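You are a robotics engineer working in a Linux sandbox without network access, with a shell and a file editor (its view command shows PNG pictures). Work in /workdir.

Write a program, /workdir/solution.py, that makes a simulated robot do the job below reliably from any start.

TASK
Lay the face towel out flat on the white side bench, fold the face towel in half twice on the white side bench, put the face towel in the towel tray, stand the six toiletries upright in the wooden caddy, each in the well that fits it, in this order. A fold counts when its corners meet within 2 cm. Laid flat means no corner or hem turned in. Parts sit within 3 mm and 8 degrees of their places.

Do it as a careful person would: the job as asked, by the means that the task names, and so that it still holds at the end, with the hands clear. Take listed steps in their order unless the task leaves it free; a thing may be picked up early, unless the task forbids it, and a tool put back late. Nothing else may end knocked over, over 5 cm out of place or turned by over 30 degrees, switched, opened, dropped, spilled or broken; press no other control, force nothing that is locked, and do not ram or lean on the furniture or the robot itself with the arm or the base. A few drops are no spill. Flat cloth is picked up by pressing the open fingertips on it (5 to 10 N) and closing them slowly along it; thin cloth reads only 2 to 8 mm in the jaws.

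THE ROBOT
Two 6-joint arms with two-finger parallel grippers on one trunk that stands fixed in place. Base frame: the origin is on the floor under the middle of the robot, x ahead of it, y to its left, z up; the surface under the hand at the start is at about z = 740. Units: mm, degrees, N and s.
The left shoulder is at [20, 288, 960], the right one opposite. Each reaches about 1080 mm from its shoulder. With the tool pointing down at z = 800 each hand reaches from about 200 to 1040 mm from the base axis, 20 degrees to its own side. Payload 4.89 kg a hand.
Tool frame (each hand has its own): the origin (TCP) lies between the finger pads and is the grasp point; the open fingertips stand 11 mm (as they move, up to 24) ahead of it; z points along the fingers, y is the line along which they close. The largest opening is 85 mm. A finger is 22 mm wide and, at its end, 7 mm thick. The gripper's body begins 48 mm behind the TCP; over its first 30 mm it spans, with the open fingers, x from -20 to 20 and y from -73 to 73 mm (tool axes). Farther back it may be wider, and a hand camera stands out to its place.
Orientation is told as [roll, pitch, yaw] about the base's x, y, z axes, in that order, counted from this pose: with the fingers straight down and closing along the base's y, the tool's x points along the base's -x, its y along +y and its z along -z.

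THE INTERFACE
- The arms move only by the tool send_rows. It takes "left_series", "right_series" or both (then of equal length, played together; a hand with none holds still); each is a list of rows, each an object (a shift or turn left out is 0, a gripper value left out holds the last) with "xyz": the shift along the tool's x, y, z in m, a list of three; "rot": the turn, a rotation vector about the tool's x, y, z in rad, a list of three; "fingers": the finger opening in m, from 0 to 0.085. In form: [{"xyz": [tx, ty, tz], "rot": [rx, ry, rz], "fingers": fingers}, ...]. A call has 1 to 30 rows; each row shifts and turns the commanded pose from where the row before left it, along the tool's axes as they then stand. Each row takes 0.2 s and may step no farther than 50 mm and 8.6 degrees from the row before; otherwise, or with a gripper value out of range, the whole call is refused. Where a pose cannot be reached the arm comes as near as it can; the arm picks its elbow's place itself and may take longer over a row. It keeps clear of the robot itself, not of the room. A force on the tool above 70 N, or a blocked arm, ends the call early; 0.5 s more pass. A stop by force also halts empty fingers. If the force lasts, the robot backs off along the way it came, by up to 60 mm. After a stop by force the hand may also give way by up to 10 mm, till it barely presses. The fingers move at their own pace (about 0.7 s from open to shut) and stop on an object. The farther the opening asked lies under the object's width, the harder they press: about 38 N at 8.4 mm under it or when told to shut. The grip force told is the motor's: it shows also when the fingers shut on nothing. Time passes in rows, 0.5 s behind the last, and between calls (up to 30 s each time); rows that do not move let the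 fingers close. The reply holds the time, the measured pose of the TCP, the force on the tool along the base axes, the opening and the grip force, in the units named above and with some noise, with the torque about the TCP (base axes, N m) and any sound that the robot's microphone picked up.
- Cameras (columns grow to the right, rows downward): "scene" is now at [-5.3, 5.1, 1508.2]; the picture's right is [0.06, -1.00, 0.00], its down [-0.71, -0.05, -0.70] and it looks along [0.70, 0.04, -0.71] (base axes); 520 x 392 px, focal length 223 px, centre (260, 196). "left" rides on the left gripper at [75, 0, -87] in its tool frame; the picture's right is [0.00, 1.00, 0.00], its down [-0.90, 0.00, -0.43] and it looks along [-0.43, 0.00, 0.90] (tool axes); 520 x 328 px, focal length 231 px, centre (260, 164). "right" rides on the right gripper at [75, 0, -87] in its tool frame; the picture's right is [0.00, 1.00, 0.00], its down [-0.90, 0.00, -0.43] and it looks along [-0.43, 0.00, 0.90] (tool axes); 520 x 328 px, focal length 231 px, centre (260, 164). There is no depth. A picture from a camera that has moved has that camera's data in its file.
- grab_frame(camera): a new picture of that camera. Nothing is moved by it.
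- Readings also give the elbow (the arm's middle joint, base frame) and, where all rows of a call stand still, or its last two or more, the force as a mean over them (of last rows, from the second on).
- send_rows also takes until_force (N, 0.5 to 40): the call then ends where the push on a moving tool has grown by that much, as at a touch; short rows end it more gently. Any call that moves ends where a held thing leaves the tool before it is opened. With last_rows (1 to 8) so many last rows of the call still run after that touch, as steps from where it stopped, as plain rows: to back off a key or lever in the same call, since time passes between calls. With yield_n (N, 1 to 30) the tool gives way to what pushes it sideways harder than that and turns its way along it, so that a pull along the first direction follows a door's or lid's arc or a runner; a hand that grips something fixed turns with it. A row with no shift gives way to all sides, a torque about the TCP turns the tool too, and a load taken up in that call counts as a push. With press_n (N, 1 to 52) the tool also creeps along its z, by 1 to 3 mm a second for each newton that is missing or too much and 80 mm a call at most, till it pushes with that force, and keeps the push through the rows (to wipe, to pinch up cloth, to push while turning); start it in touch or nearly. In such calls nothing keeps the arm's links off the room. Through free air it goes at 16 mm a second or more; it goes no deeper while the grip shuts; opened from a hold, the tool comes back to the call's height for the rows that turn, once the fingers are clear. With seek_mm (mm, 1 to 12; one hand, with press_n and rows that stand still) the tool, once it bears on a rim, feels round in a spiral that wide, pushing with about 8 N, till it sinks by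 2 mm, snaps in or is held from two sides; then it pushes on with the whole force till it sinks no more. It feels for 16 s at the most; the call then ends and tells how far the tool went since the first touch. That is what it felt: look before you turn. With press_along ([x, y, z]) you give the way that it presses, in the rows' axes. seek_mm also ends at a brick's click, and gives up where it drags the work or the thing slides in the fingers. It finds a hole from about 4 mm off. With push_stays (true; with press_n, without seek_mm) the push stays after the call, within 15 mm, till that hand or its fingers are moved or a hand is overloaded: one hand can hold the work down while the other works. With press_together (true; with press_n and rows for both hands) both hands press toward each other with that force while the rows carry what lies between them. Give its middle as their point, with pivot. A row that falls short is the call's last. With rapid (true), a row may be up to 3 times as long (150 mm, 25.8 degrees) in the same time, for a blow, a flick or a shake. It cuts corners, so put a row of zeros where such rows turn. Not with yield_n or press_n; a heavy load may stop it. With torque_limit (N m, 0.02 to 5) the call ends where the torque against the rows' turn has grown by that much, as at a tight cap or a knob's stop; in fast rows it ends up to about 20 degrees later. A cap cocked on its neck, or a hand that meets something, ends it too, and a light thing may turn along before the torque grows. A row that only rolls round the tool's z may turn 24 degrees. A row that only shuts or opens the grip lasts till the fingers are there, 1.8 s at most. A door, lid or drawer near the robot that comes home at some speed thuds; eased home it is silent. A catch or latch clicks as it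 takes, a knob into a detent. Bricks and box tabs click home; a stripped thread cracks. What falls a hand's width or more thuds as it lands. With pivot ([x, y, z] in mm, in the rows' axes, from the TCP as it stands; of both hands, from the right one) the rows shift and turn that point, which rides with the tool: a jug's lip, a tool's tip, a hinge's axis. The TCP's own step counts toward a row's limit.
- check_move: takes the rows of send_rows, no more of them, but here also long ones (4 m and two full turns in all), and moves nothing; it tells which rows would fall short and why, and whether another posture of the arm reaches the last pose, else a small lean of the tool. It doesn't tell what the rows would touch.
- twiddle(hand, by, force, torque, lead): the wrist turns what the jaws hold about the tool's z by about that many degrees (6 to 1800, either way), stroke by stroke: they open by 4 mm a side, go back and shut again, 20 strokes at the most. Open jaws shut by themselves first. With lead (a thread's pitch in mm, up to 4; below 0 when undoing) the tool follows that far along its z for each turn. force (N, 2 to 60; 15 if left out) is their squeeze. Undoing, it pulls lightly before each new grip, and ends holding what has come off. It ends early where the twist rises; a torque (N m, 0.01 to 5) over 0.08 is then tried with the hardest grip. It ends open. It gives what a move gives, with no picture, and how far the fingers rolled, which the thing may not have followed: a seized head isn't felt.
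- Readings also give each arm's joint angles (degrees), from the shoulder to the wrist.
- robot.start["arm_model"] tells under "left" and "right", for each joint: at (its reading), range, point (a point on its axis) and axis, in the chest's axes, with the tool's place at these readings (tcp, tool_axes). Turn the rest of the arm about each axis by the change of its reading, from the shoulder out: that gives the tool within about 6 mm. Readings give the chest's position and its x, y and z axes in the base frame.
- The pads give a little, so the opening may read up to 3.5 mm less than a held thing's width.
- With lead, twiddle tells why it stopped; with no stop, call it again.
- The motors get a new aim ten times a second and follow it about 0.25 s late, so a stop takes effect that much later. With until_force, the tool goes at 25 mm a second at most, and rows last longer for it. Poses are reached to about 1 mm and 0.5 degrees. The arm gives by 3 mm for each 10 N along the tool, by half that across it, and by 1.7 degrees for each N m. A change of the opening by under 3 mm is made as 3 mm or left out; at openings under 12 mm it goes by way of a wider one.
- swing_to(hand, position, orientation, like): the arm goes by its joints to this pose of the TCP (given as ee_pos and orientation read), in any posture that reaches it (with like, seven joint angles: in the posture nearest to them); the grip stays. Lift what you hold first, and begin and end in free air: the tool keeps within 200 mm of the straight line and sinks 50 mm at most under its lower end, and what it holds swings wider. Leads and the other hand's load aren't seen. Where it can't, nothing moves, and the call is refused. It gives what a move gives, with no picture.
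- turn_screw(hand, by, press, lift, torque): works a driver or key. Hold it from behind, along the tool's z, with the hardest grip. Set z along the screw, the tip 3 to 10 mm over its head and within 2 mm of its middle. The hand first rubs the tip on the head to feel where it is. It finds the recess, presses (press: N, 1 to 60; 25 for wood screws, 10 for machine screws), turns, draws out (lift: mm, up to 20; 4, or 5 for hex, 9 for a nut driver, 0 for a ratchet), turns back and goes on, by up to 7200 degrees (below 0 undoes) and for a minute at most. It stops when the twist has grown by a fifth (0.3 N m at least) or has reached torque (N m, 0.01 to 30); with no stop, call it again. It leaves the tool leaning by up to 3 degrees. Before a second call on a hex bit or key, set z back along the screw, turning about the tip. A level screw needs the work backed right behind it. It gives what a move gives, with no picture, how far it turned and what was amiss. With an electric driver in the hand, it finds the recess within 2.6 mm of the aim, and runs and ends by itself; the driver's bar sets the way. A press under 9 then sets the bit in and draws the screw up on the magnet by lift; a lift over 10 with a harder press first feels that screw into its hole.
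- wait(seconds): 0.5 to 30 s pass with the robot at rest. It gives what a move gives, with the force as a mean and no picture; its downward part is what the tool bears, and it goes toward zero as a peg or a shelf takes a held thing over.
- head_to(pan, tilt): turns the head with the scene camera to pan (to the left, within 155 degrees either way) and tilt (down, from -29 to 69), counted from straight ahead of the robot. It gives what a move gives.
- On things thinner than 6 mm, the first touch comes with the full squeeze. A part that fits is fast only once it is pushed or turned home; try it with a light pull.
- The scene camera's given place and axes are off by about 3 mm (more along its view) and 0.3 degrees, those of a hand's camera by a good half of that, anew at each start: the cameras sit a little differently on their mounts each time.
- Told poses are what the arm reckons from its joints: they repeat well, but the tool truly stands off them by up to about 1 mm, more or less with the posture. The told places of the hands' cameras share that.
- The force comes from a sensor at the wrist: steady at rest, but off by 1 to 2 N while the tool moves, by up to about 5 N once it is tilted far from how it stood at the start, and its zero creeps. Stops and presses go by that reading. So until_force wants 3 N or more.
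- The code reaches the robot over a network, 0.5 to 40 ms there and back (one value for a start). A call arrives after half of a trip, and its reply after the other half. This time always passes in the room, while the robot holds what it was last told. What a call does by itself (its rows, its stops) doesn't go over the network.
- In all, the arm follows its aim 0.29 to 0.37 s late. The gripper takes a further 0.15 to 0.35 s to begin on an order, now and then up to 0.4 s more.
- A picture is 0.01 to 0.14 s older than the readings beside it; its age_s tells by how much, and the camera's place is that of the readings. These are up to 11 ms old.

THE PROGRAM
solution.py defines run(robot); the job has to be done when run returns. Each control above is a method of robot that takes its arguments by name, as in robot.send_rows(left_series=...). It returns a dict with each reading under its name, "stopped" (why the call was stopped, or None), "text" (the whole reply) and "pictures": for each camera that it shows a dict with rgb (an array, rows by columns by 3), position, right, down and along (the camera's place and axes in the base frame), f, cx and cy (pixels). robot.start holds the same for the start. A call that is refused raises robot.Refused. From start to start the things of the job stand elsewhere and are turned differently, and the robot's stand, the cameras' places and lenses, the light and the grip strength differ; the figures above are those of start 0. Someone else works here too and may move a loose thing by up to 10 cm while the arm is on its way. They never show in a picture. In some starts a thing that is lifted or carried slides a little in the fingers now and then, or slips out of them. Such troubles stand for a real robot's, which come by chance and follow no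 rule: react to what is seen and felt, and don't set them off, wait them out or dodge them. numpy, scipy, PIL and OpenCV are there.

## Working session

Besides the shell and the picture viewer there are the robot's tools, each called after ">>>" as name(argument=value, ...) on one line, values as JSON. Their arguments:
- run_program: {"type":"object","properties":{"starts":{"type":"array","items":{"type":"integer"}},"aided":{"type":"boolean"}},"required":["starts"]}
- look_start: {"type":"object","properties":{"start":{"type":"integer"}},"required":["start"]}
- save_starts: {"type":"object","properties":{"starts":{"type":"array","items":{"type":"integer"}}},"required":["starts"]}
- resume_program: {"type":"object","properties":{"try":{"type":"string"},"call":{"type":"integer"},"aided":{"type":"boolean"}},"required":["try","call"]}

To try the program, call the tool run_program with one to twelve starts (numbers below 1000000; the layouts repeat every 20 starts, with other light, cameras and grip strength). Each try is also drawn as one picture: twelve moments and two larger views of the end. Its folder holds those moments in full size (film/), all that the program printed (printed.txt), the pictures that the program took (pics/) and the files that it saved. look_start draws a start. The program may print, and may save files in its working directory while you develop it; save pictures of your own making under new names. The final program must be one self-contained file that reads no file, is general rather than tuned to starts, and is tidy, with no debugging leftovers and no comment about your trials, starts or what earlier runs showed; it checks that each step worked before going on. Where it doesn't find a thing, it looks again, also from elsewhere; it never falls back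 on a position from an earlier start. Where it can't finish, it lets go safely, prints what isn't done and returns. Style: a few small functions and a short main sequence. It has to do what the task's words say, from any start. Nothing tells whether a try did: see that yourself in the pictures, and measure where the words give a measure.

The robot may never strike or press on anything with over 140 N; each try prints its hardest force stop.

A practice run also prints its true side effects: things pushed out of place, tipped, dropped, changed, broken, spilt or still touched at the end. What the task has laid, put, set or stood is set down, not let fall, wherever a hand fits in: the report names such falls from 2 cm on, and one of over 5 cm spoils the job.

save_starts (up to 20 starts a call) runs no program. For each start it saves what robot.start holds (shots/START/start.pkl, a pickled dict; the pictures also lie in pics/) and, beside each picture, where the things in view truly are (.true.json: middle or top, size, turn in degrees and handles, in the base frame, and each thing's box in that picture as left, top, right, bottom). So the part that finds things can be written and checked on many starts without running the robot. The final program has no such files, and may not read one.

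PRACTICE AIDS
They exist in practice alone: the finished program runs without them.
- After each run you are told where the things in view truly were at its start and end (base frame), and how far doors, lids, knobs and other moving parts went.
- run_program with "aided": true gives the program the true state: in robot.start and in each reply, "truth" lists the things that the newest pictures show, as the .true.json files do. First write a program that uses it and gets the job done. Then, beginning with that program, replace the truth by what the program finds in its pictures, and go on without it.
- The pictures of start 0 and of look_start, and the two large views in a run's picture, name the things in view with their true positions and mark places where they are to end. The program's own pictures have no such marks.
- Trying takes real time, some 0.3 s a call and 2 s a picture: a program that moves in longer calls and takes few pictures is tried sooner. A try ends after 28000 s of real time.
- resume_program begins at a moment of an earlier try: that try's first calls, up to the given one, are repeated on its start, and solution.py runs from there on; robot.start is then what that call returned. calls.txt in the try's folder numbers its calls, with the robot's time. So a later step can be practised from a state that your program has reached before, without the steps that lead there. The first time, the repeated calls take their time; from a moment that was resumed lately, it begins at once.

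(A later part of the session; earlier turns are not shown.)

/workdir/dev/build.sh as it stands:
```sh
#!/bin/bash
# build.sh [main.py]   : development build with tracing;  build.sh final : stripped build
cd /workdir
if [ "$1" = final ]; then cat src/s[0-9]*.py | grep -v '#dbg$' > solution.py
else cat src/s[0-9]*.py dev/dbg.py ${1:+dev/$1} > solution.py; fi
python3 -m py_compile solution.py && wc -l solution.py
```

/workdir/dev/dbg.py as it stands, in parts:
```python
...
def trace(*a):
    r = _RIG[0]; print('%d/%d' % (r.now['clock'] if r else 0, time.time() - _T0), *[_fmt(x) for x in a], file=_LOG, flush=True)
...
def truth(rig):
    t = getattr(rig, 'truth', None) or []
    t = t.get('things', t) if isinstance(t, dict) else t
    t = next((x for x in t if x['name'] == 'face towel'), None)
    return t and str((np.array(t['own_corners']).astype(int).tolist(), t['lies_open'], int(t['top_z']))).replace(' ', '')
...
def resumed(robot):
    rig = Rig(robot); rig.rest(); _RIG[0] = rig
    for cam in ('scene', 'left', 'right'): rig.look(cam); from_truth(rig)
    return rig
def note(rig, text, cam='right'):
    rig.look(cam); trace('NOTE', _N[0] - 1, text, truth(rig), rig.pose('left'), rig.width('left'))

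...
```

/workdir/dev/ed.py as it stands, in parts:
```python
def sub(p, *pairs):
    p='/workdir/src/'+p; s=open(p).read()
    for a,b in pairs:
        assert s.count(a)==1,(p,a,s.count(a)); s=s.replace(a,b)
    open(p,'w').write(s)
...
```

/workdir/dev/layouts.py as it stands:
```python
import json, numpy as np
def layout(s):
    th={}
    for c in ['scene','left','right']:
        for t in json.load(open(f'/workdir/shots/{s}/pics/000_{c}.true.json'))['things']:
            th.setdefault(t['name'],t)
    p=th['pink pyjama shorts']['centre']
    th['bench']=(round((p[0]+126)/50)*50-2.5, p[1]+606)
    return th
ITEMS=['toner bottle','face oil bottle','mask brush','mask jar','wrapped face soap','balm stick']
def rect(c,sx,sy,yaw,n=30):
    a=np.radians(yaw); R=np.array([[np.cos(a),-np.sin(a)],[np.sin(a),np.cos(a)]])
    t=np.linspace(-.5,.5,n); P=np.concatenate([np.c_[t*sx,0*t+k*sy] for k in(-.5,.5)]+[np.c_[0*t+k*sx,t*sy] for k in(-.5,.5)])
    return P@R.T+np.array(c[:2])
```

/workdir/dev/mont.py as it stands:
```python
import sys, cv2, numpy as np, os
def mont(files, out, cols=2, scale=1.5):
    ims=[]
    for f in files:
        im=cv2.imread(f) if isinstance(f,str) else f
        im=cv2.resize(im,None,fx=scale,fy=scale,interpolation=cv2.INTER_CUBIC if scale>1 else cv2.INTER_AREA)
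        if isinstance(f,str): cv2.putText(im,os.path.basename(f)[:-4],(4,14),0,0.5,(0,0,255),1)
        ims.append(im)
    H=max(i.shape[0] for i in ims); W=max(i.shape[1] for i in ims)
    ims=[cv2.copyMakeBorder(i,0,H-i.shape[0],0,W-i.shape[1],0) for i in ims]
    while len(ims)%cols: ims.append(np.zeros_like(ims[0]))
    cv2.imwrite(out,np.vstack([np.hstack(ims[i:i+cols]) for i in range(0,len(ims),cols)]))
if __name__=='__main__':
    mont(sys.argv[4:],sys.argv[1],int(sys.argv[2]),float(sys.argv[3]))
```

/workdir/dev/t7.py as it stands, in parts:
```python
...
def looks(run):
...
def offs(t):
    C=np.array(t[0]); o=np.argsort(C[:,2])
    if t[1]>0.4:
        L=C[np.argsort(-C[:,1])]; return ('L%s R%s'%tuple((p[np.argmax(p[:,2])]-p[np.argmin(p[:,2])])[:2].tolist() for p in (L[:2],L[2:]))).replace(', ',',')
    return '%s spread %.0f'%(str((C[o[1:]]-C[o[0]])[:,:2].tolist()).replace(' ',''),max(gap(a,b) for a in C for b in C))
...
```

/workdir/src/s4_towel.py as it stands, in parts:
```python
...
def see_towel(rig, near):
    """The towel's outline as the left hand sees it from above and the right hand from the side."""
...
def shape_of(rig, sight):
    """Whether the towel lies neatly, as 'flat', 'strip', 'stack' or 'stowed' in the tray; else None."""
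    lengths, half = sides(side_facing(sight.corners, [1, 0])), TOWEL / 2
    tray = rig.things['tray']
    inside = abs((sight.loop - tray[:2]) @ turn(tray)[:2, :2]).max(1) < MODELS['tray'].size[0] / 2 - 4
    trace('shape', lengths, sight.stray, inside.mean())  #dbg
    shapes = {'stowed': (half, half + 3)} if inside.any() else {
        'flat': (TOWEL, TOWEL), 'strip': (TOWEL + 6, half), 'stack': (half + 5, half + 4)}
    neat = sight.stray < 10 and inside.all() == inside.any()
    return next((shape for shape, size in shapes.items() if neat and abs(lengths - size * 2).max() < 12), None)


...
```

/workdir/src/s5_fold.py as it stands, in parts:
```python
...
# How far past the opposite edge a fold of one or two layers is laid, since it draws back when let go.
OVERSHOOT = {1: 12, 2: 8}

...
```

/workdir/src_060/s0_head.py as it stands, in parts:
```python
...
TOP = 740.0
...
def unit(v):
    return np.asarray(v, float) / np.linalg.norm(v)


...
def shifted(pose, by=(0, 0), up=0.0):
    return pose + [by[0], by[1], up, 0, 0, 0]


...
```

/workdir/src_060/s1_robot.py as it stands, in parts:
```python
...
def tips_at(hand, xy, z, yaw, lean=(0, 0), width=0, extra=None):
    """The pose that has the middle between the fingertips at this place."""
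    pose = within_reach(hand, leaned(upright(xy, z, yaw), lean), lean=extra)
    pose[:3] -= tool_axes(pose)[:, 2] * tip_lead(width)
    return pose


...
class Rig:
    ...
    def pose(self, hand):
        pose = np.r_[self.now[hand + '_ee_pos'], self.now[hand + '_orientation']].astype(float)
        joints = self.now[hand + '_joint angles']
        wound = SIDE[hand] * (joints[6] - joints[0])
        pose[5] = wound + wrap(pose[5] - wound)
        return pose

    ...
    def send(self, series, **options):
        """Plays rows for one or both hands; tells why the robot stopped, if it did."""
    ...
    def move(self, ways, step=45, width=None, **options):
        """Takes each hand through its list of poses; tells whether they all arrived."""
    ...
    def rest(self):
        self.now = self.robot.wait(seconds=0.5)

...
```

>>> resume_program(try="045_start26", call=154, aided=true)

```text
start 26: the program ran to its end; ended at 294 s after 36 calls; force stops 0; side effects: none; picture: runs/062_start26/film.png
truly, at the start (base frame, mm): face towel middle [741.0, 49.0, 762.0], its own corners [[815.0, 141.0, 744.0], [754.0, 17.0, 744.0], [810.0, 16.0, 756.0], [623.0, 145.0, 743.0]], 24% lying open; towel tray top [723.0, 373.0, 744.0], turned -78.0 degrees; wooden caddy middle [846.0, -322.0, 751.0], turned 32.0 degrees; toner bottle middle [593.0, -219.0, 782.0], turned -35.0 degrees; face oil bottle middle [672.0, -270.0, 777.0], turned -100.0 degrees; mask brush middle [537.0, -233.0, 779.0], turned -1.0 degrees; mask jar middle [526.0, -304.0, 758.0], turned -22.0 degrees; wrapped face soap middle [602.0, -315.0, 759.0], turned 36.0 degrees; balm stick middle [658.0, -377.0, 767.0], turned 2.0 degrees; pink pyjama shorts middle [621.0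, -566.0, 781.0], its own corners (two of the hem, then the upper outer ends) [[577.0, -551.0, 745.0], [585.0, -662.0, 746.0], [698.0, -666.0, 745.0], [721.0, -537.0, 747.0]], the middle of its top edge [649.0, -632.0, 745.0], 17% lying open; washing basket middle [625.0, -586.0, 780.0], turned -90.0 degrees; towel tray middle [723.0, 373.0, 751.0], turned -78.0 degrees
truly, at the end (base frame, mm): face towel middle [632.0, 430.0, 756.0], its own corners [[699.0, 347.0, 758.0], [706.0, 358.0, 764.0], [702.0, 349.0, 747.0], [699.0, 349.0, 752.0]], 26% lying open; white side bench top [747.0, 40.0, 740.0], turned 90.0 degrees; towel tray top [630.0, 435.0, 744.0], turned -90.0 degrees; wooden caddy middle [846.0, -322.0, 751.0], turned 32.0 degrees; toner bottle middle [593.0, -219.0, 782.0], turned -35.0 degrees; face oil bottle middle [672.0, -270.0, 777.0], turned -100.0 degrees; mask brush middle [537.0, -233.0, 779.0], turned -1.0 degrees; mask jar middle [526.0, -304.0, 758.0], turned -22.0 degrees; wrapped face soap middle [602.0, -315.0, 759.0], turned 36.0 degrees; balm stick middle [658.0, -377.0, 767.0], turned 2.0 degrees; light switch rocker middle [985.0, 350.0, 1143.0], turned to 7.0 degrees (shut -7.0, open 7.0); towel tray middle [630.0, 435.0, 751.0], turned -90.0 degrees
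truly, parts that move: light switch rocker turns from -7 (shut) to 7 (open) degrees: 7 at the start, 7 to 7 on the way, 7 at the end; door lever turns from 0 (shut) to 40 (open) degrees: -0 at the start, -0 to -0 on the way, -0 at the end
```

>>> resume_program(try="045_start24", call=145, aided=true)

```text
start 24: the program ran to its end; ended at 285 s after 36 calls; force stops 0; side effects: none; picture: runs/063_start24/film.png
truly, at the start (base frame, mm): face towel middle [739.0, -6.0, 763.0], its own corners [[849.0, 35.0, 745.0], [737.0, -40.0, 744.0], [785.0, -70.0, 751.0], [670.0, 133.0, 743.0]], 23% lying open; towel tray top [831.0, 294.0, 744.0], turned -89.0 degrees; wooden caddy middle [852.0, -219.0, 751.0], turned 82.0 degrees; toner bottle middle [737.0, -368.0, 782.0], turned -167.0 degrees; face oil bottle middle [600.0, -412.0, 777.0], turned 85.0 degrees; mask brush middle [716.0, -302.0, 779.0], turned -171.0 degrees; mask jar middle [551.0, -208.0, 758.0], turned 18.0 degrees; wrapped face soap middle [854.0, -399.0, 759.0], turned 85.0 degrees; balm stick middle [663.0, -462.0, 767.0], turned 125.0 degrees; pink pyjama shorts middle [621.0, -616.0, 781.0], its own corners (two of the hem, then the upper outer ends) [[577.0, -601.0, 745.0], [585.0, -712.0, 746.0], [698.0, -716.0, 745.0], [720.0, -587.0, 747.0]], the middle of its top edge [649.0, -682.0, 745.0], 17% lying open; washing basket middle [625.0, -636.0, 780.0], turned -90.0 degrees; towel tray middle [831.0, 294.0, 751.0], turned -89.0 degrees; light switch rocker middle [986.0, 300.0, 1143.0], turned to 7.0 degrees (shut -7.0, open 7.0)
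truly, at the end (base frame, mm): face towel middle [630.0, 383.0, 756.0], its own corners [[691.0, 295.0, 759.0], [697.0, 301.0, 753.0], [699.0, 302.0, 747.0], [699.0, 305.0, 771.0]], 26% lying open; white side bench top [748.0, -10.0, 740.0], turned 90.0 degrees; towel tray top [630.0, 381.0, 744.0], turned -90.0 degrees; wooden caddy middle [852.0, -219.0, 751.0], turned 82.0 degrees; toner bottle middle [737.0, -368.0, 782.0], turned -167.0 degrees; face oil bottle middle [600.0, -412.0, 777.0], turned 85.0 degrees; mask brush middle [716.0, -302.0, 779.0], turned -171.0 degrees; mask jar middle [551.0, -208.0, 758.0], turned 18.0 degrees; wrapped face soap middle [854.0, -399.0, 759.0], turned 85.0 degrees; light switch rocker middle [986.0, 300.0, 1143.0], turned to 7.0 degrees (shut -7.0, open 7.0); towel tray middle [630.0, 381.0, 751.0], turned -90.0 degrees; door lever middle [1022.0, 661.0, 1021.0], turned to -0.0 degrees (shut 0.0, open 40.0)
truly, parts that move: light switch rocker turns from -7 (shut) to 7 (open) degrees: 7 at the start, 7 to 7 on the way, 7 at the end; door lever turns from 0 (shut) to 40 (open) degrees: -0 at the start, -0 to -0 on the way, -0 at the end
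```

```bash
cd /workdir; for r in 061_start25 062_start26 063_start24; do grep -E 'TRIAL|pinched|shape' runs/$r/log.txt; done; cat dev/t7.py
```

```text
579/1359 pinched left 11.2 [691,319,768,-26.0,-0.40,-7.1] [-0.40,2.6,9.5] None
596/1390 shape [167,157,160,162] 4.0 1.0
596/1390 TRIAL 0 stowed [[13,4,9],[8,-7,16],[7,3,25]] [[7,0,9],[0,-8,16],[-1,7,25]] 13.6 15.0 26.0 [[-97.1,-57.2],[59.9,-95.5],[90.1,68.6],[-63.7,99.0]]
277/51 pinched left 9.9 [635,264,768,-26.1,-0.40,-5.3] [-0.20,0.90,12.0] None
294/99 shape [164,156,157,164] 7.7 1.0
294/99 TRIAL 0 stowed [[-1,-1,6],[2,1,11],[7,7,17]] [[-3,0,5],[-3,-2,11],[4,9,17]] 11.3 13.0 19.6 [[-84.8,-73.9],[78.7,-90.4],[89.2,73.6],[-66.5,82.0]]
268/92 pinched left 8.8 [628,222,769,-26.2,-0.30,-7.7] [-0.40,2.1,10.1] None
284/162 shape [163,160,159,163] 6.0 1.0
284/162 TRIAL 0 stowed [[1,2,6],[-4,-1,12],[3,10,23]] [[-2,-1,6],[-8,-7,12],[0,3,24]] 13.0 12.8 24.2 [[-90.3,-67.8],[71.2,-88.8],[90.5,73.1],[-68.7,89.4]]
from lib import *
def looks(run):
    out=[]; n=None; cur=None; pin=[]; edge=[]
    for l in open(f'/workdir/runs/{run}/log.txt'):
        w=l.split()
        if w[1]=='look': n=int(w[2])
        if w[1]=='towel': cur=dict(n=n,t=eval(w[3]) if w[3]!='None' else None,clock=w[0],shape='')
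        if w[1]=='shape': cur['shape']=' '.join(w[2:4])
        if w[1]=='stage': cur.update(stage=w[2],step=w[3],pin=pin,edge=edge); out.append(cur); pin=[]; edge=[]
        if w[1]=='pinched': pin.append((w[2][0],float(w[3]),eval(w[4])))
        if w[1]=='edge': edge.append(w[3] if w[2]!='0' else 'x')
    return out
def offs(t):
    C=np.array(t[0]); o=np.argsort(C[:,2])
    if t[1]>0.4:
        L=C[np.argsort(-C[:,1])]; return ('L%s R%s'%tuple((p[np.argmax(p[:,2])]-p[np.argmin(p[:,2])])[:2].tolist() for p in (L[:2],L[2:]))).replace(', ',',')
    return '%s spread %.0f'%(str((C[o[1:]]-C[o[0]])[:,:2].tolist()).replace(' ',''),max(gap(a,b) for a in C for b in C))
def tile(run,s,half=180,k=0.6):
    v=look(run,s['n']); loop,_=outline(v); c=loop.mean(0)
    im,to=topdown(v,c,half,k,745); im=np.clip((im/255.)**0.8*1.15*255,0,255).astype(np.uint8)
    if s['t']:
        for i,c in enumerate(s['t'][0]): cv2.circle(im,to(c),1,(0,0,255),-1)
    cv2.putText(im,run[9:]+' %s %s'%(s['t'] and s['t'][1],s['stage']),(2,12),0,.42,(255,0,0)); return im
if __name__=='__main__':
  ims=[]; cols=int(sys.argv[1]); runs=[r.split('/')[-1] for a in sys.argv[2:] for r in sorted(glob.glob('/workdir/runs/'+a))]
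  for run in runs:
    S=looks(run); print(run[9:],' '.join('%s%s%s'%(s['t'] and s['t'][1],'' if s['stage']=='None' else s['stage'][:3],'!'*any(p[1]<1.5 for p in s['pin'])) for s in S)[:300])
    for s in [s for s in S if s['step']!='0'][:16]:
        print('  ',s['step'][-5:],s['stage'],s['shape'],'w',','.join(str(p[1]) for p in s['pin']),s['t'] and offs(s['t']))
    if cols:
        row=[tile(run,s) for s in S[-cols:]]; ims+=row+[np.zeros_like(row[0])]*(cols-len(row))
  if cols: mont(ims,'/workdir/v/m.png',cols*max(1,8//cols),1)
```

View /workdir/runs/063_start24/film.png

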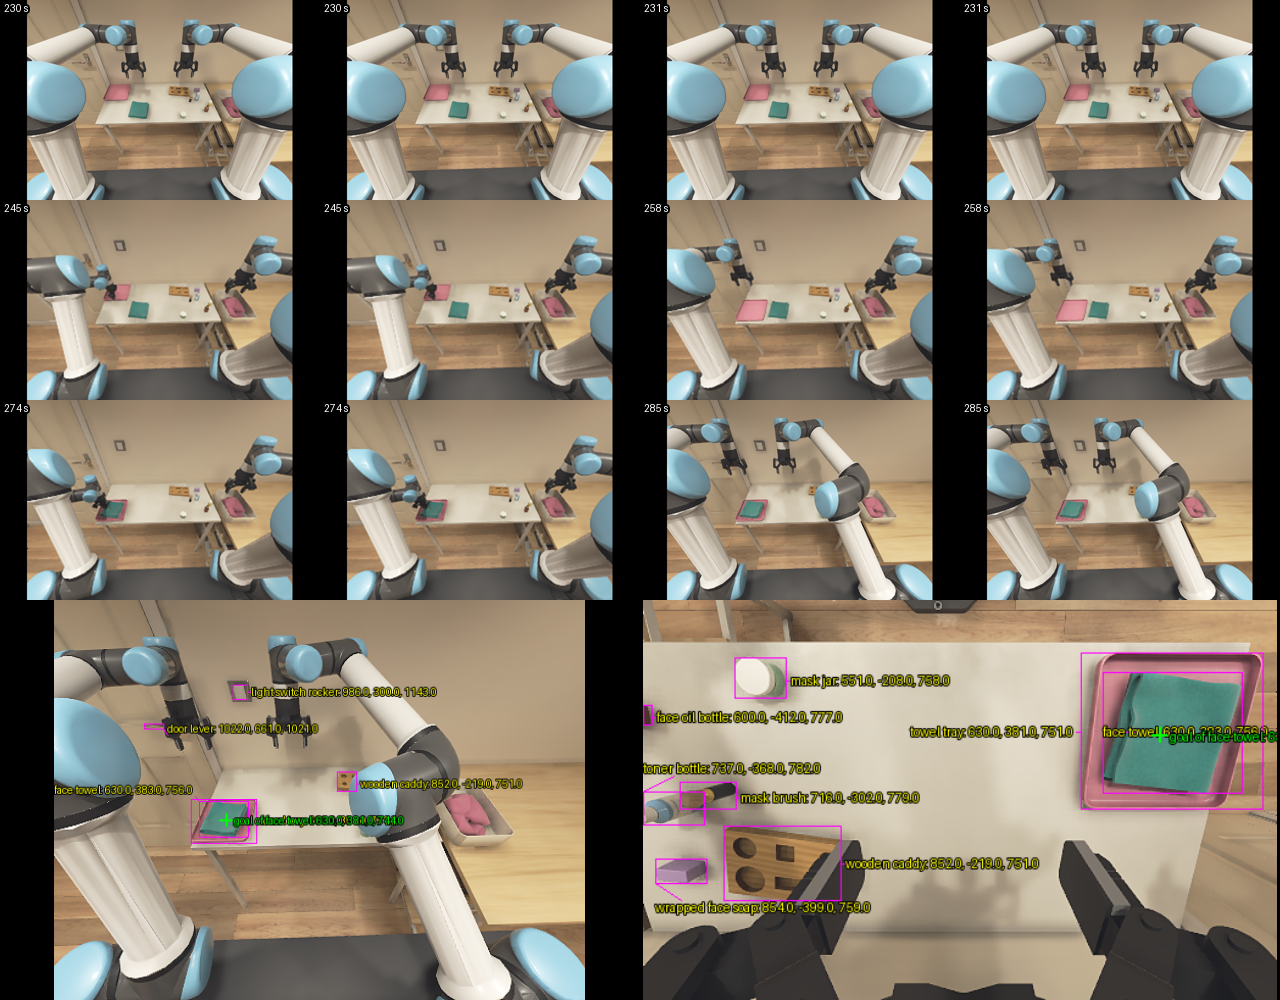

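```bash
cd /workdir/dev; cat > w1.py <<'E'
from t7 import *
runs=[r.split('/')[-1] for a in sys.argv[1:] for r in sorted(glob.glob('/workdir/runs/'+a))]
for run in runs:
    try: S=looks(run)
    except Exception as e: continue
    for s in S:
        if s['t'] and s['stage'] in('strip','stack','stowed','flat'):
            C=np.array(s['t'][0]); print(run,s['step'][-5:],s['stage'],sorted((C[:,2]-740).tolist()),s['t'][2]-740, offs(s['t']) if s['stage']!='flat' else '')
E
python3 w1.py '045_*' | grep -v 'home\|round'
```

```text
045_start21 0 flat [3, 3, 3, 12] 12 
045_start21 front strip [3, 3, 9, 16] 17 L[-5,1] R[1,6]
045_start21 _left stack [3, 11, 17, 23] 32 [[-7,1],[-3,4],[-8,-5]] spread 10
045_start21 _tray stowed [7, 14, 20, 26] 41 [[4,0],[2,-2],[5,0]] spread 5
045_start22 0 flat [3, 3, 3, 14] 14 
045_start22 front strip [3, 3, 5, 17] 19 L[-14,1] R[-12,8]
045_start22 _left stack [3, 12, 18, 22] 41 [[-15,2],[-15,5],[-4,-1]] spread 16
045_start22 _tray stowed [7, 14, 22, 29] 42 [[8,15],[9,13],[6,27]] spread 28
045_start24 0 flat [3, 3, 4, 7] 9 
045_start24 front strip [3, 3, 9, 9] 16 L[1,-1] R[4,2]
045_start24 _left stack [3, 9, 15, 27] 34 [[0,-1],[5,5],[1,-7]] spread 13
045_start24 _tray stowed [7, 13, 19, 31] 38 [[-3,1],[-9,-3],[-3,6]] spread 11
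045_start25 0 flat [3, 6, 9, 13] 13 
045_start25 front strip [3, 7, 9, 12] 18 L[5,-3] R[0,9]
045_start25 _left stack [5, 10, 16, 23] 39 [[5,-3],[6,3],[1,-4]] spread 9
045_start25 _tray stowed [9, 14, 20, 26] 40 [[-2,7],[0,2],[9,8]] spread 12
045_start25 0 flat [3, 3, 6, 11] 11 
045_start25 front strip [3, 3, 8, 20] 20 L[-8,-6] R[-6,1]
045_start25 _left stack [3, 11, 19, 28] 36 [[-13,-6],[-6,8],[-3,-2]] spread 16
045_start25 _tray stowed [9, 15, 23, 33] 42 [[7,20],[3,10],[3,24]] spread 24
045_start26 0 flat [3, 4, 7, 17] 17 
045_start26 front strip [3, 4, 9, 9] 19 L[1,2] R[2,8]
045_start26 _left stack [3, 8, 14, 20] 38 [[1,2],[-1,2],[-4,-3]] spread 7
045_start26 _tray stowed [7, 12, 18, 24] 45 [[-6,18],[-4,18],[4,26]] spread 26
045_start27 0 flat [3, 4, 5, 14] 14 
045_start27 front strip [3, 3, 8, 17] 20 L[-2,1] R[-3,7]
045_start27 _left stack [3, 11, 20, 25] 34 [[-4,1],[0,2],[1,-3]] spread 6
045_start27 _tray stowed [7, 14, 22, 28] 40 [[3,0],[0,-2],[0,1]] spread 4
```

```bash
cd /workdir; tail -3 runs/063_start24/calls.txt | cut -c1-150; grep -n 'stage' runs/045_start26/log.txt | head; cat > dev/m_x.py <<'E'
def corners_now(rig):
    C = np.array(eval(truth(rig))[0]); return C[np.argsort(C[:, 2])]
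def run(robot):
    rig = resumed(robot); goal = rig.things['tray'][:2]
    sight = see_towel(rig, goal); trace('TRIAL', corners_now(rig))
    rig.move({'right': [np.array([480, goal[1] - 260, 860, 0, -50, 35.])]}); rig.rest(); note(rig, 'before')
    for force, inset in ((8, 15), (20, 10), (15, 35)):
        c = corners_now(rig)[-1][:2]; p = c + inset * unit(goal - c)
        rig.move({'left': [tips_at('left', p, TOP + 60, 0), tips_at('left', p, TOP + 30, 0)]}, width=0)
        rig.send({'left': [{}] * 12}, press_n=force); note(rig, 'press')
        rig.move({'left': [shifted(rig.pose('left'), up=120)]}, step=15); rig.rest(); note(rig, 'after')
        trace('TRIAL', corners_now(rig))
E
dev/build.sh m_x.py
```

```text
179 284.5 s wait
180 284.5 s grab_frame
181 284.6 s grab_frame
134:101/141 stage None 0
174:147/216 stage flat 0
215:186/273 stage strip fold_toward_front True
247:215/318 stage stack fold_toward_left True
270:239/352 stage stack turn_round True
309:290/414 stage stowed draw_into_tray True
336:311/430 stage stowed home
1567 solution.py
```

>>> resume_program(try="063_start24", call=181, aided=true)

```text
start 24: the program ran to its end; ended at 317 s after 29 calls; force stops 0; side effects: none; picture: runs/064_start24/film.png
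truly, at the start (base frame, mm): face towel middle [739.0, -6.0, 763.0], its own corners [[849.0, 35.0, 745.0], [737.0, -40.0, 744.0], [785.0, -70.0, 751.0], [670.0, 133.0, 743.0]], 23% lying open; towel tray top [831.0, 294.0, 744.0], turned -89.0 degrees; wooden caddy middle [852.0, -219.0, 751.0], turned 82.0 degrees; toner bottle middle [737.0, -368.0, 782.0], turned -167.0 degrees; face oil bottle middle [600.0, -412.0, 777.0], turned 85.0 degrees; mask brush middle [716.0, -302.0, 779.0], turned -171.0 degrees; mask jar middle [551.0, -208.0, 758.0], turned 18.0 degrees; wrapped face soap middle [854.0, -399.0, 759.0], turned 85.0 degrees; balm stick middle [663.0, -462.0, 767.0], turned 125.0 degrees; pink pyjama shorts middle [621.0, -616.0, 781.0], its own corners (two of the hem, then the upper outer ends) [[577.0, -601.0, 745.0], [585.0, -712.0, 746.0], [698.0, -716.0, 745.0], [720.0, -587.0, 747.0]], the middle of its top edge [649.0, -682.0, 745.0], 17% lying open; washing basket middle [625.0, -636.0, 780.0], turned -90.0 degrees; towel tray middle [831.0, 294.0, 751.0], turned -89.0 degrees; light switch rocker middle [986.0, 300.0, 1143.0], turned to 7.0 degrees (shut -7.0, open 7.0)
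truly, at the end (base frame, mm): face towel middle [632.0, 383.0, 756.0], its own corners [[693.0, 294.0, 758.0], [699.0, 301.0, 753.0], [700.0, 302.0, 747.0], [702.0, 304.0, 770.0]], 26% lying open; white side bench top [748.0, -10.0, 740.0], turned 90.0 degrees; towel tray top [630.0, 381.0, 744.0], turned -90.0 degrees; wooden caddy middle [852.0, -219.0, 751.0], turned 82.0 degrees; toner bottle middle [737.0, -368.0, 782.0], turned -167.0 degrees; mask brush middle [716.0, -302.0, 779.0], turned -171.0 degrees; wrapped face soap middle [854.0, -399.0, 759.0], turned 85.0 degrees; towel tray middle [630.0, 381.0, 751.0], turned -90.0 degrees; light switch rocker middle [986.0, 300.0, 1143.0], turned to 7.0 degrees (shut -7.0, open 7.0)
truly, parts that move: light switch rocker turns from -7 (shut) to 7 (open) degrees: 7 at the start, 7 to 7 on the way, 7 at the end; door lever turns from 0 (shut) to 40 (open) degrees: -0 at the start, -0 to -0 on the way, -0 at the end
```

```bash
cd /workdir; grep -E 'TRIAL|NOTE' runs/064_start24/log.txt; cat dev/lib.py | head -60
```

```text
287/144 TRIAL [[699,302,747],[697,301,753],[691,295,759],[699,305,771]]
293/151 NOTE 5 before ([[691,295,759],[697,301,753],[699,302,747],[699,305,771]],0.26,777) [670,381,1090,0.00,9.7,0.00] 85.2
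298/167 NOTE 6 press ([[692,295,752],[698,302,749],[699,302,746],[700,304,755]],0.26,777) [689,315,781,-0.30,0.10,0.00] 0.00
301/175 NOTE 7 after ([[692,295,758],[697,301,753],[699,302,747],[700,304,769]],0.26,777) [688,315,900,-0.30,0.10,0.00] 0.00
301/175 TRIAL [[699,302,747],[697,301,753],[692,295,758],[700,304,769]]
306/189 NOTE 8 press ([[693,295,749],[699,303,747],[699,303,745],[701,305,751]],0.26,777) [694,312,777,0.30,0.00,0.00] 0.00
309/196 NOTE 9 after ([[693,295,758],[698,301,753],[699,302,747],[701,304,768]],0.26,777) [693,312,888,0.20,0.10,0.00] 0.00
309/196 TRIAL [[699,302,747],[698,301,753],[693,295,758],[701,304,768]]
313/211 NOTE 10 press ([[694,296,758],[700,302,750],[701,302,746],[702,306,762]],0.26,777) [678,330,779,0.20,-0.40,0.00] 0.00
317/218 NOTE 11 after ([[693,294,758],[699,301,753],[700,302,747],[702,304,770]],0.26,777) [678,330,893,0.20,-0.20,0.00] 0.00
317/218 TRIAL [[700,302,747],[699,301,753],[693,294,758],[702,304,770]]
import glob, pickle, sys, time
def trace(*a): pass
for f in sorted(glob.glob('/workdir/src/s[0-9]*.py')): exec(compile(open(f).read(), f, 'exec'))
from layouts import layout, ITEMS as NAMES
from mont import mont
np.set_printoptions(precision=1, suppress=True, linewidth=200)
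def load(f): return pickle.load(open(f, 'rb'))
def view_of(d, bench=None):
    v = View(d['pic'], bench); v.rgb = d['pic']['rgb']; l = d['last']
    for h in HANDS: v.hide_hand(np.r_[l[h + '_ee_pos'], l[h + '_orientation']], l[h + '_gripper_width'])
    return v
def overlay(v, parts, pose, half=45, k=3, text=''):
    c = np.round(v.pixels(placed(np.vstack([p[1] for p in parts]).mean(0), pose))).astype(int)
    M = np.array([[k, 0, -k * (c[0] - half)], [0, k, -k * (c[1] - half)]], float)
    im = cv2.warpAffine(v.rgb[..., ::-1], M, (2 * half * k, 2 * half * k), flags=cv2.INTER_CUBIC)
    P, N = edges(v, parts, pose, v.hidden)
    for u in v.pixels(placed(P, pose)):
        q = np.round(M @ [*u, 1]).astype(int)
        if 0 <= q[0] < im.shape[1] and 0 <= q[1] < im.shape[0]: im[q[1], q[0]] = (0, 0, 255)
    cv2.putText(im, text, (2, 12), 0, .42, (255, 0, 0)); return im
def look(run, n):
    d = load(glob.glob(f'/workdir/runs/{run}/look_{n:03d}*')[0]); v = view_of(d, d.get('bench')); v.calibrated = d.get('offset') is not None; v.eye = v.eye + (d['offset'] if v.calibrated else 0); v.d = d
    v.tool = {h: np.r_[d['last'][h + '_ee_pos'], d['last'][h + '_orientation']] for h in HANDS}; return v
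def draw(v, items, k=2):
    im = cv2.resize(v.rgb[..., ::-1], None, fx=k, fy=k, interpolation=cv2.INTER_CUBIC)
    for parts, pose in items:
        P, N = edges(v, parts, pose, v.hidden)
        for u in v.pixels(placed(P, pose)): cv2.circle(im, tuple(np.round((u + .5) * k - .5).astype(int).tolist()), 0, (0, 0, 255), -1)
    return im
def topdown(v, c, half=220, k=1.0, z=745):
    n = int(2 * half * k); a = (half - (np.arange(n) + .5) / k)
    grid = np.stack(np.meshgrid(c[0] + a, c[1] + a, [z], indexing='ij'), -1)[:, :, 0]
    px = v.pixels(grid).astype(np.float32)
    im = cv2.remap(np.ascontiguousarray(v.rgb[..., ::-1]), px[..., 0], px[..., 1], cv2.INTER_CUBIC)
    to = lambda p: (int((half - (p[1] - c[1])) * k), int((half - (p[0] - c[0])) * k))
    return im, to
```

```bash
cd /workdir; for s in 22 25 26; do echo == $s; grep -E 'edge|before|stage|pinched|shape' runs/045_start$s/log.txt | awk '/stage flat/{f=1} f' | grep -B12 -m1 'stage strip' | cut -c1-220; done; cd dev; python3 t7.py 0 '01[0-9]_*' '02[0-9]_*' 2>/dev/null | grep -E 'front|_left' | cut -c1-110 | tail -50
```

```text
== 22
145/218 stage flat 0
145/218 shape [308,310,316,318] 5.3 0.00
154/225 edge 9 -5.0
160/234 pinched left 4.4 [798,314,766,-3.2,-0.20,-90.2] [2.4,0.50,5.0] None
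163/243 edge 9 -1.0
169/256 pinched right 3.2 [802,37.3,770,-3.0,-0.10,-89.0] [0.10,2.8,7.9] None
174/267 edge 9 5.0
174/268 edge 9 7.0
175/272 before ([[537,333,762],[523,22,776],[523,9,743],[517,328,743]],0.49,776) l[535,316,760] r[540,31.9,760] [4.4,2.4]
187/283 shape [321,159,320,156] 4.4 0.00
187/283 stage strip fold_toward_front True
== 25
140/222 stage flat 0
140/222 shape [317,319,315,314] 3.4 0.00
146/227 edge 9 -0.50
152/235 pinched right 4.4 [862,3.4,768,-2.5,0.80,-91.2] [1.6,0.30,5.8] None
155/243 edge 9 -1.5
161/254 pinched left 6.8 [868,288,767,-2.7,-0.10,-91.3] [2.6,-0.60,5.4] None
165/264 edge 9 6.0
165/265 edge 9 2.5
167/269 before ([[590,300,772],[585,-2,773],[579,-14,743],[582,304,748]],0.51,773) l[602,292,760] r[598,8.2,760] [2.3,3.6]
178/280 shape [322,162,316,154] 5.0 0.00
178/280 stage strip fold_toward_front True
== 26
147/216 stage flat 0
147/216 shape [316,313,316,318] 7.2 0.00
153/220 edge 9 -3.0
159/228 pinched left 6.4 [806,189,768,-2.6,0.00,-89.8] [2.8,0.10,6.1] None
162/234 edge 9 -1.0
168/247 pinched right 6.7 [815,-94.4,768,-2.9,0.20,-89.6] [2.7,1.1,6.4] None
173/258 edge 9 7.0
173/258 edge 9 4.0
174/262 before ([[538,-108,770],[532,-116,744],[522,200,743],[527,194,776]],0.51,776) l[544,189,760] r[548,-95.2,760] [2.9,3.8]
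186/273 shape [323,158,320,158] 5.4 0.00
186/273 stage strip fold_toward_front True
```

```bash
cd /workdir; grep -l 'stage strip' runs/*/log.txt | cut -d/ -f2 | tr '\n' ' '; cd dev; python3 w1.py '01[5-9]_*' '02*' '03*' | grep -E 'front|_left' | cut -c1-110 | tail -60
```

```text
039_start10 039_start13 039_start15 039_start16 039_start6 039_start7 045_start21 045_start22 045_start24 045_start25 045_start26 045_start27 039_start10 front strip [3, 3, 9, 17] 18 L[-1,4] R[2,10]
039_start10 _left stack [3, 11, 16, 26] 32 [[-4,4],[1,4],[-2,-4]] spread 9
039_start10 front strip [3, 3, 12, 17] 18 L[-9,3] R[-15,11]
039_start10 _left stack [3, 9, 15, 23] 36 [[-11,3],[-6,7],[4,3]] spread 15
039_start13 front strip [3, 4, 9, 10] 22 L[-8,1] R[2,3]
039_start13 _left stack [3, 9, 14, 21] 38 [[-7,1],[-2,5],[-4,-4]] spread 9
039_start13 front strip [3, 3, 9, 9] 17 L[2,-1] R[-1,8]
039_start13 front strip [3, 3, 9, 19] 19 L[-2,1] R[-5,10]
039_start13 _left stack [3, 17, 18, 22] 35 [[-4,0],[1,9],[8,4]] spread 13
039_start15 front strip [3, 3, 7, 9] 14 L[-3,2] R[-6,5]
039_start15 front strip [3, 3, 8, 8] 19 L[4,2] R[-2,8]
039_start15 _left stack [3, 8, 16, 22] 40 [[4,2],[1,5],[2,-3]] spread 8
039_start16 front strip [3, 3, 9, 15] 16 L[-6,1] R[-1,5]
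039_start16 front strip [3, 3, 8, 9] 17 L[5,0] R[-4,6]
039_start16 _left stack [3, 9, 18, 25] 35 [[5,1],[0,5],[4,-1]] spread 7
039_start6 front strip [3, 3, 8, 9] 18 L[-7,-3] R[1,7]
039_start6 _left stack [3, 8, 15, 23] 38 [[-7,-3],[1,10],[-2,-1]] spread 15
039_start6 front strip [3, 3, 8, 8] 15 L[-5,2] R[-5,7]
039_start6 _left stack [3, 9, 17, 23] 32 [[-4,3],[-2,2],[0,-3]] spread 7
039_start7 front strip [3, 4, 8, 8] 19 L[-7,-5] R[-5,3]
039_start7 _left stack [4, 9, 16, 24] 36 [[-7,-5],[-2,6],[1,-6]] spread 12
039_start7 front strip [3, 3, 8, 9] 17 L[5,3] R[3,7]
039_start7 _left stack [3, 8, 17, 22] 38 [[4,3],[9,7],[2,1]] spread 11
```

```bash
cd /workdir; python3 - <<'E'
import sys; sys.path.insert(0,'dev')
from ed import *
sub('s5_fold.py', ("OVERSHOOT = {1: 12, 2: 8}", "OVERSHOOT = {1: 10, 2: 8}"))
sub('s4_towel.py', ("shapes = {'stowed': (half, half + 3)} if", "shapes = {'stowed': (half + 5, half + 4)} if"))
E
dev/build.sh
```

```text
1555 solution.py
```

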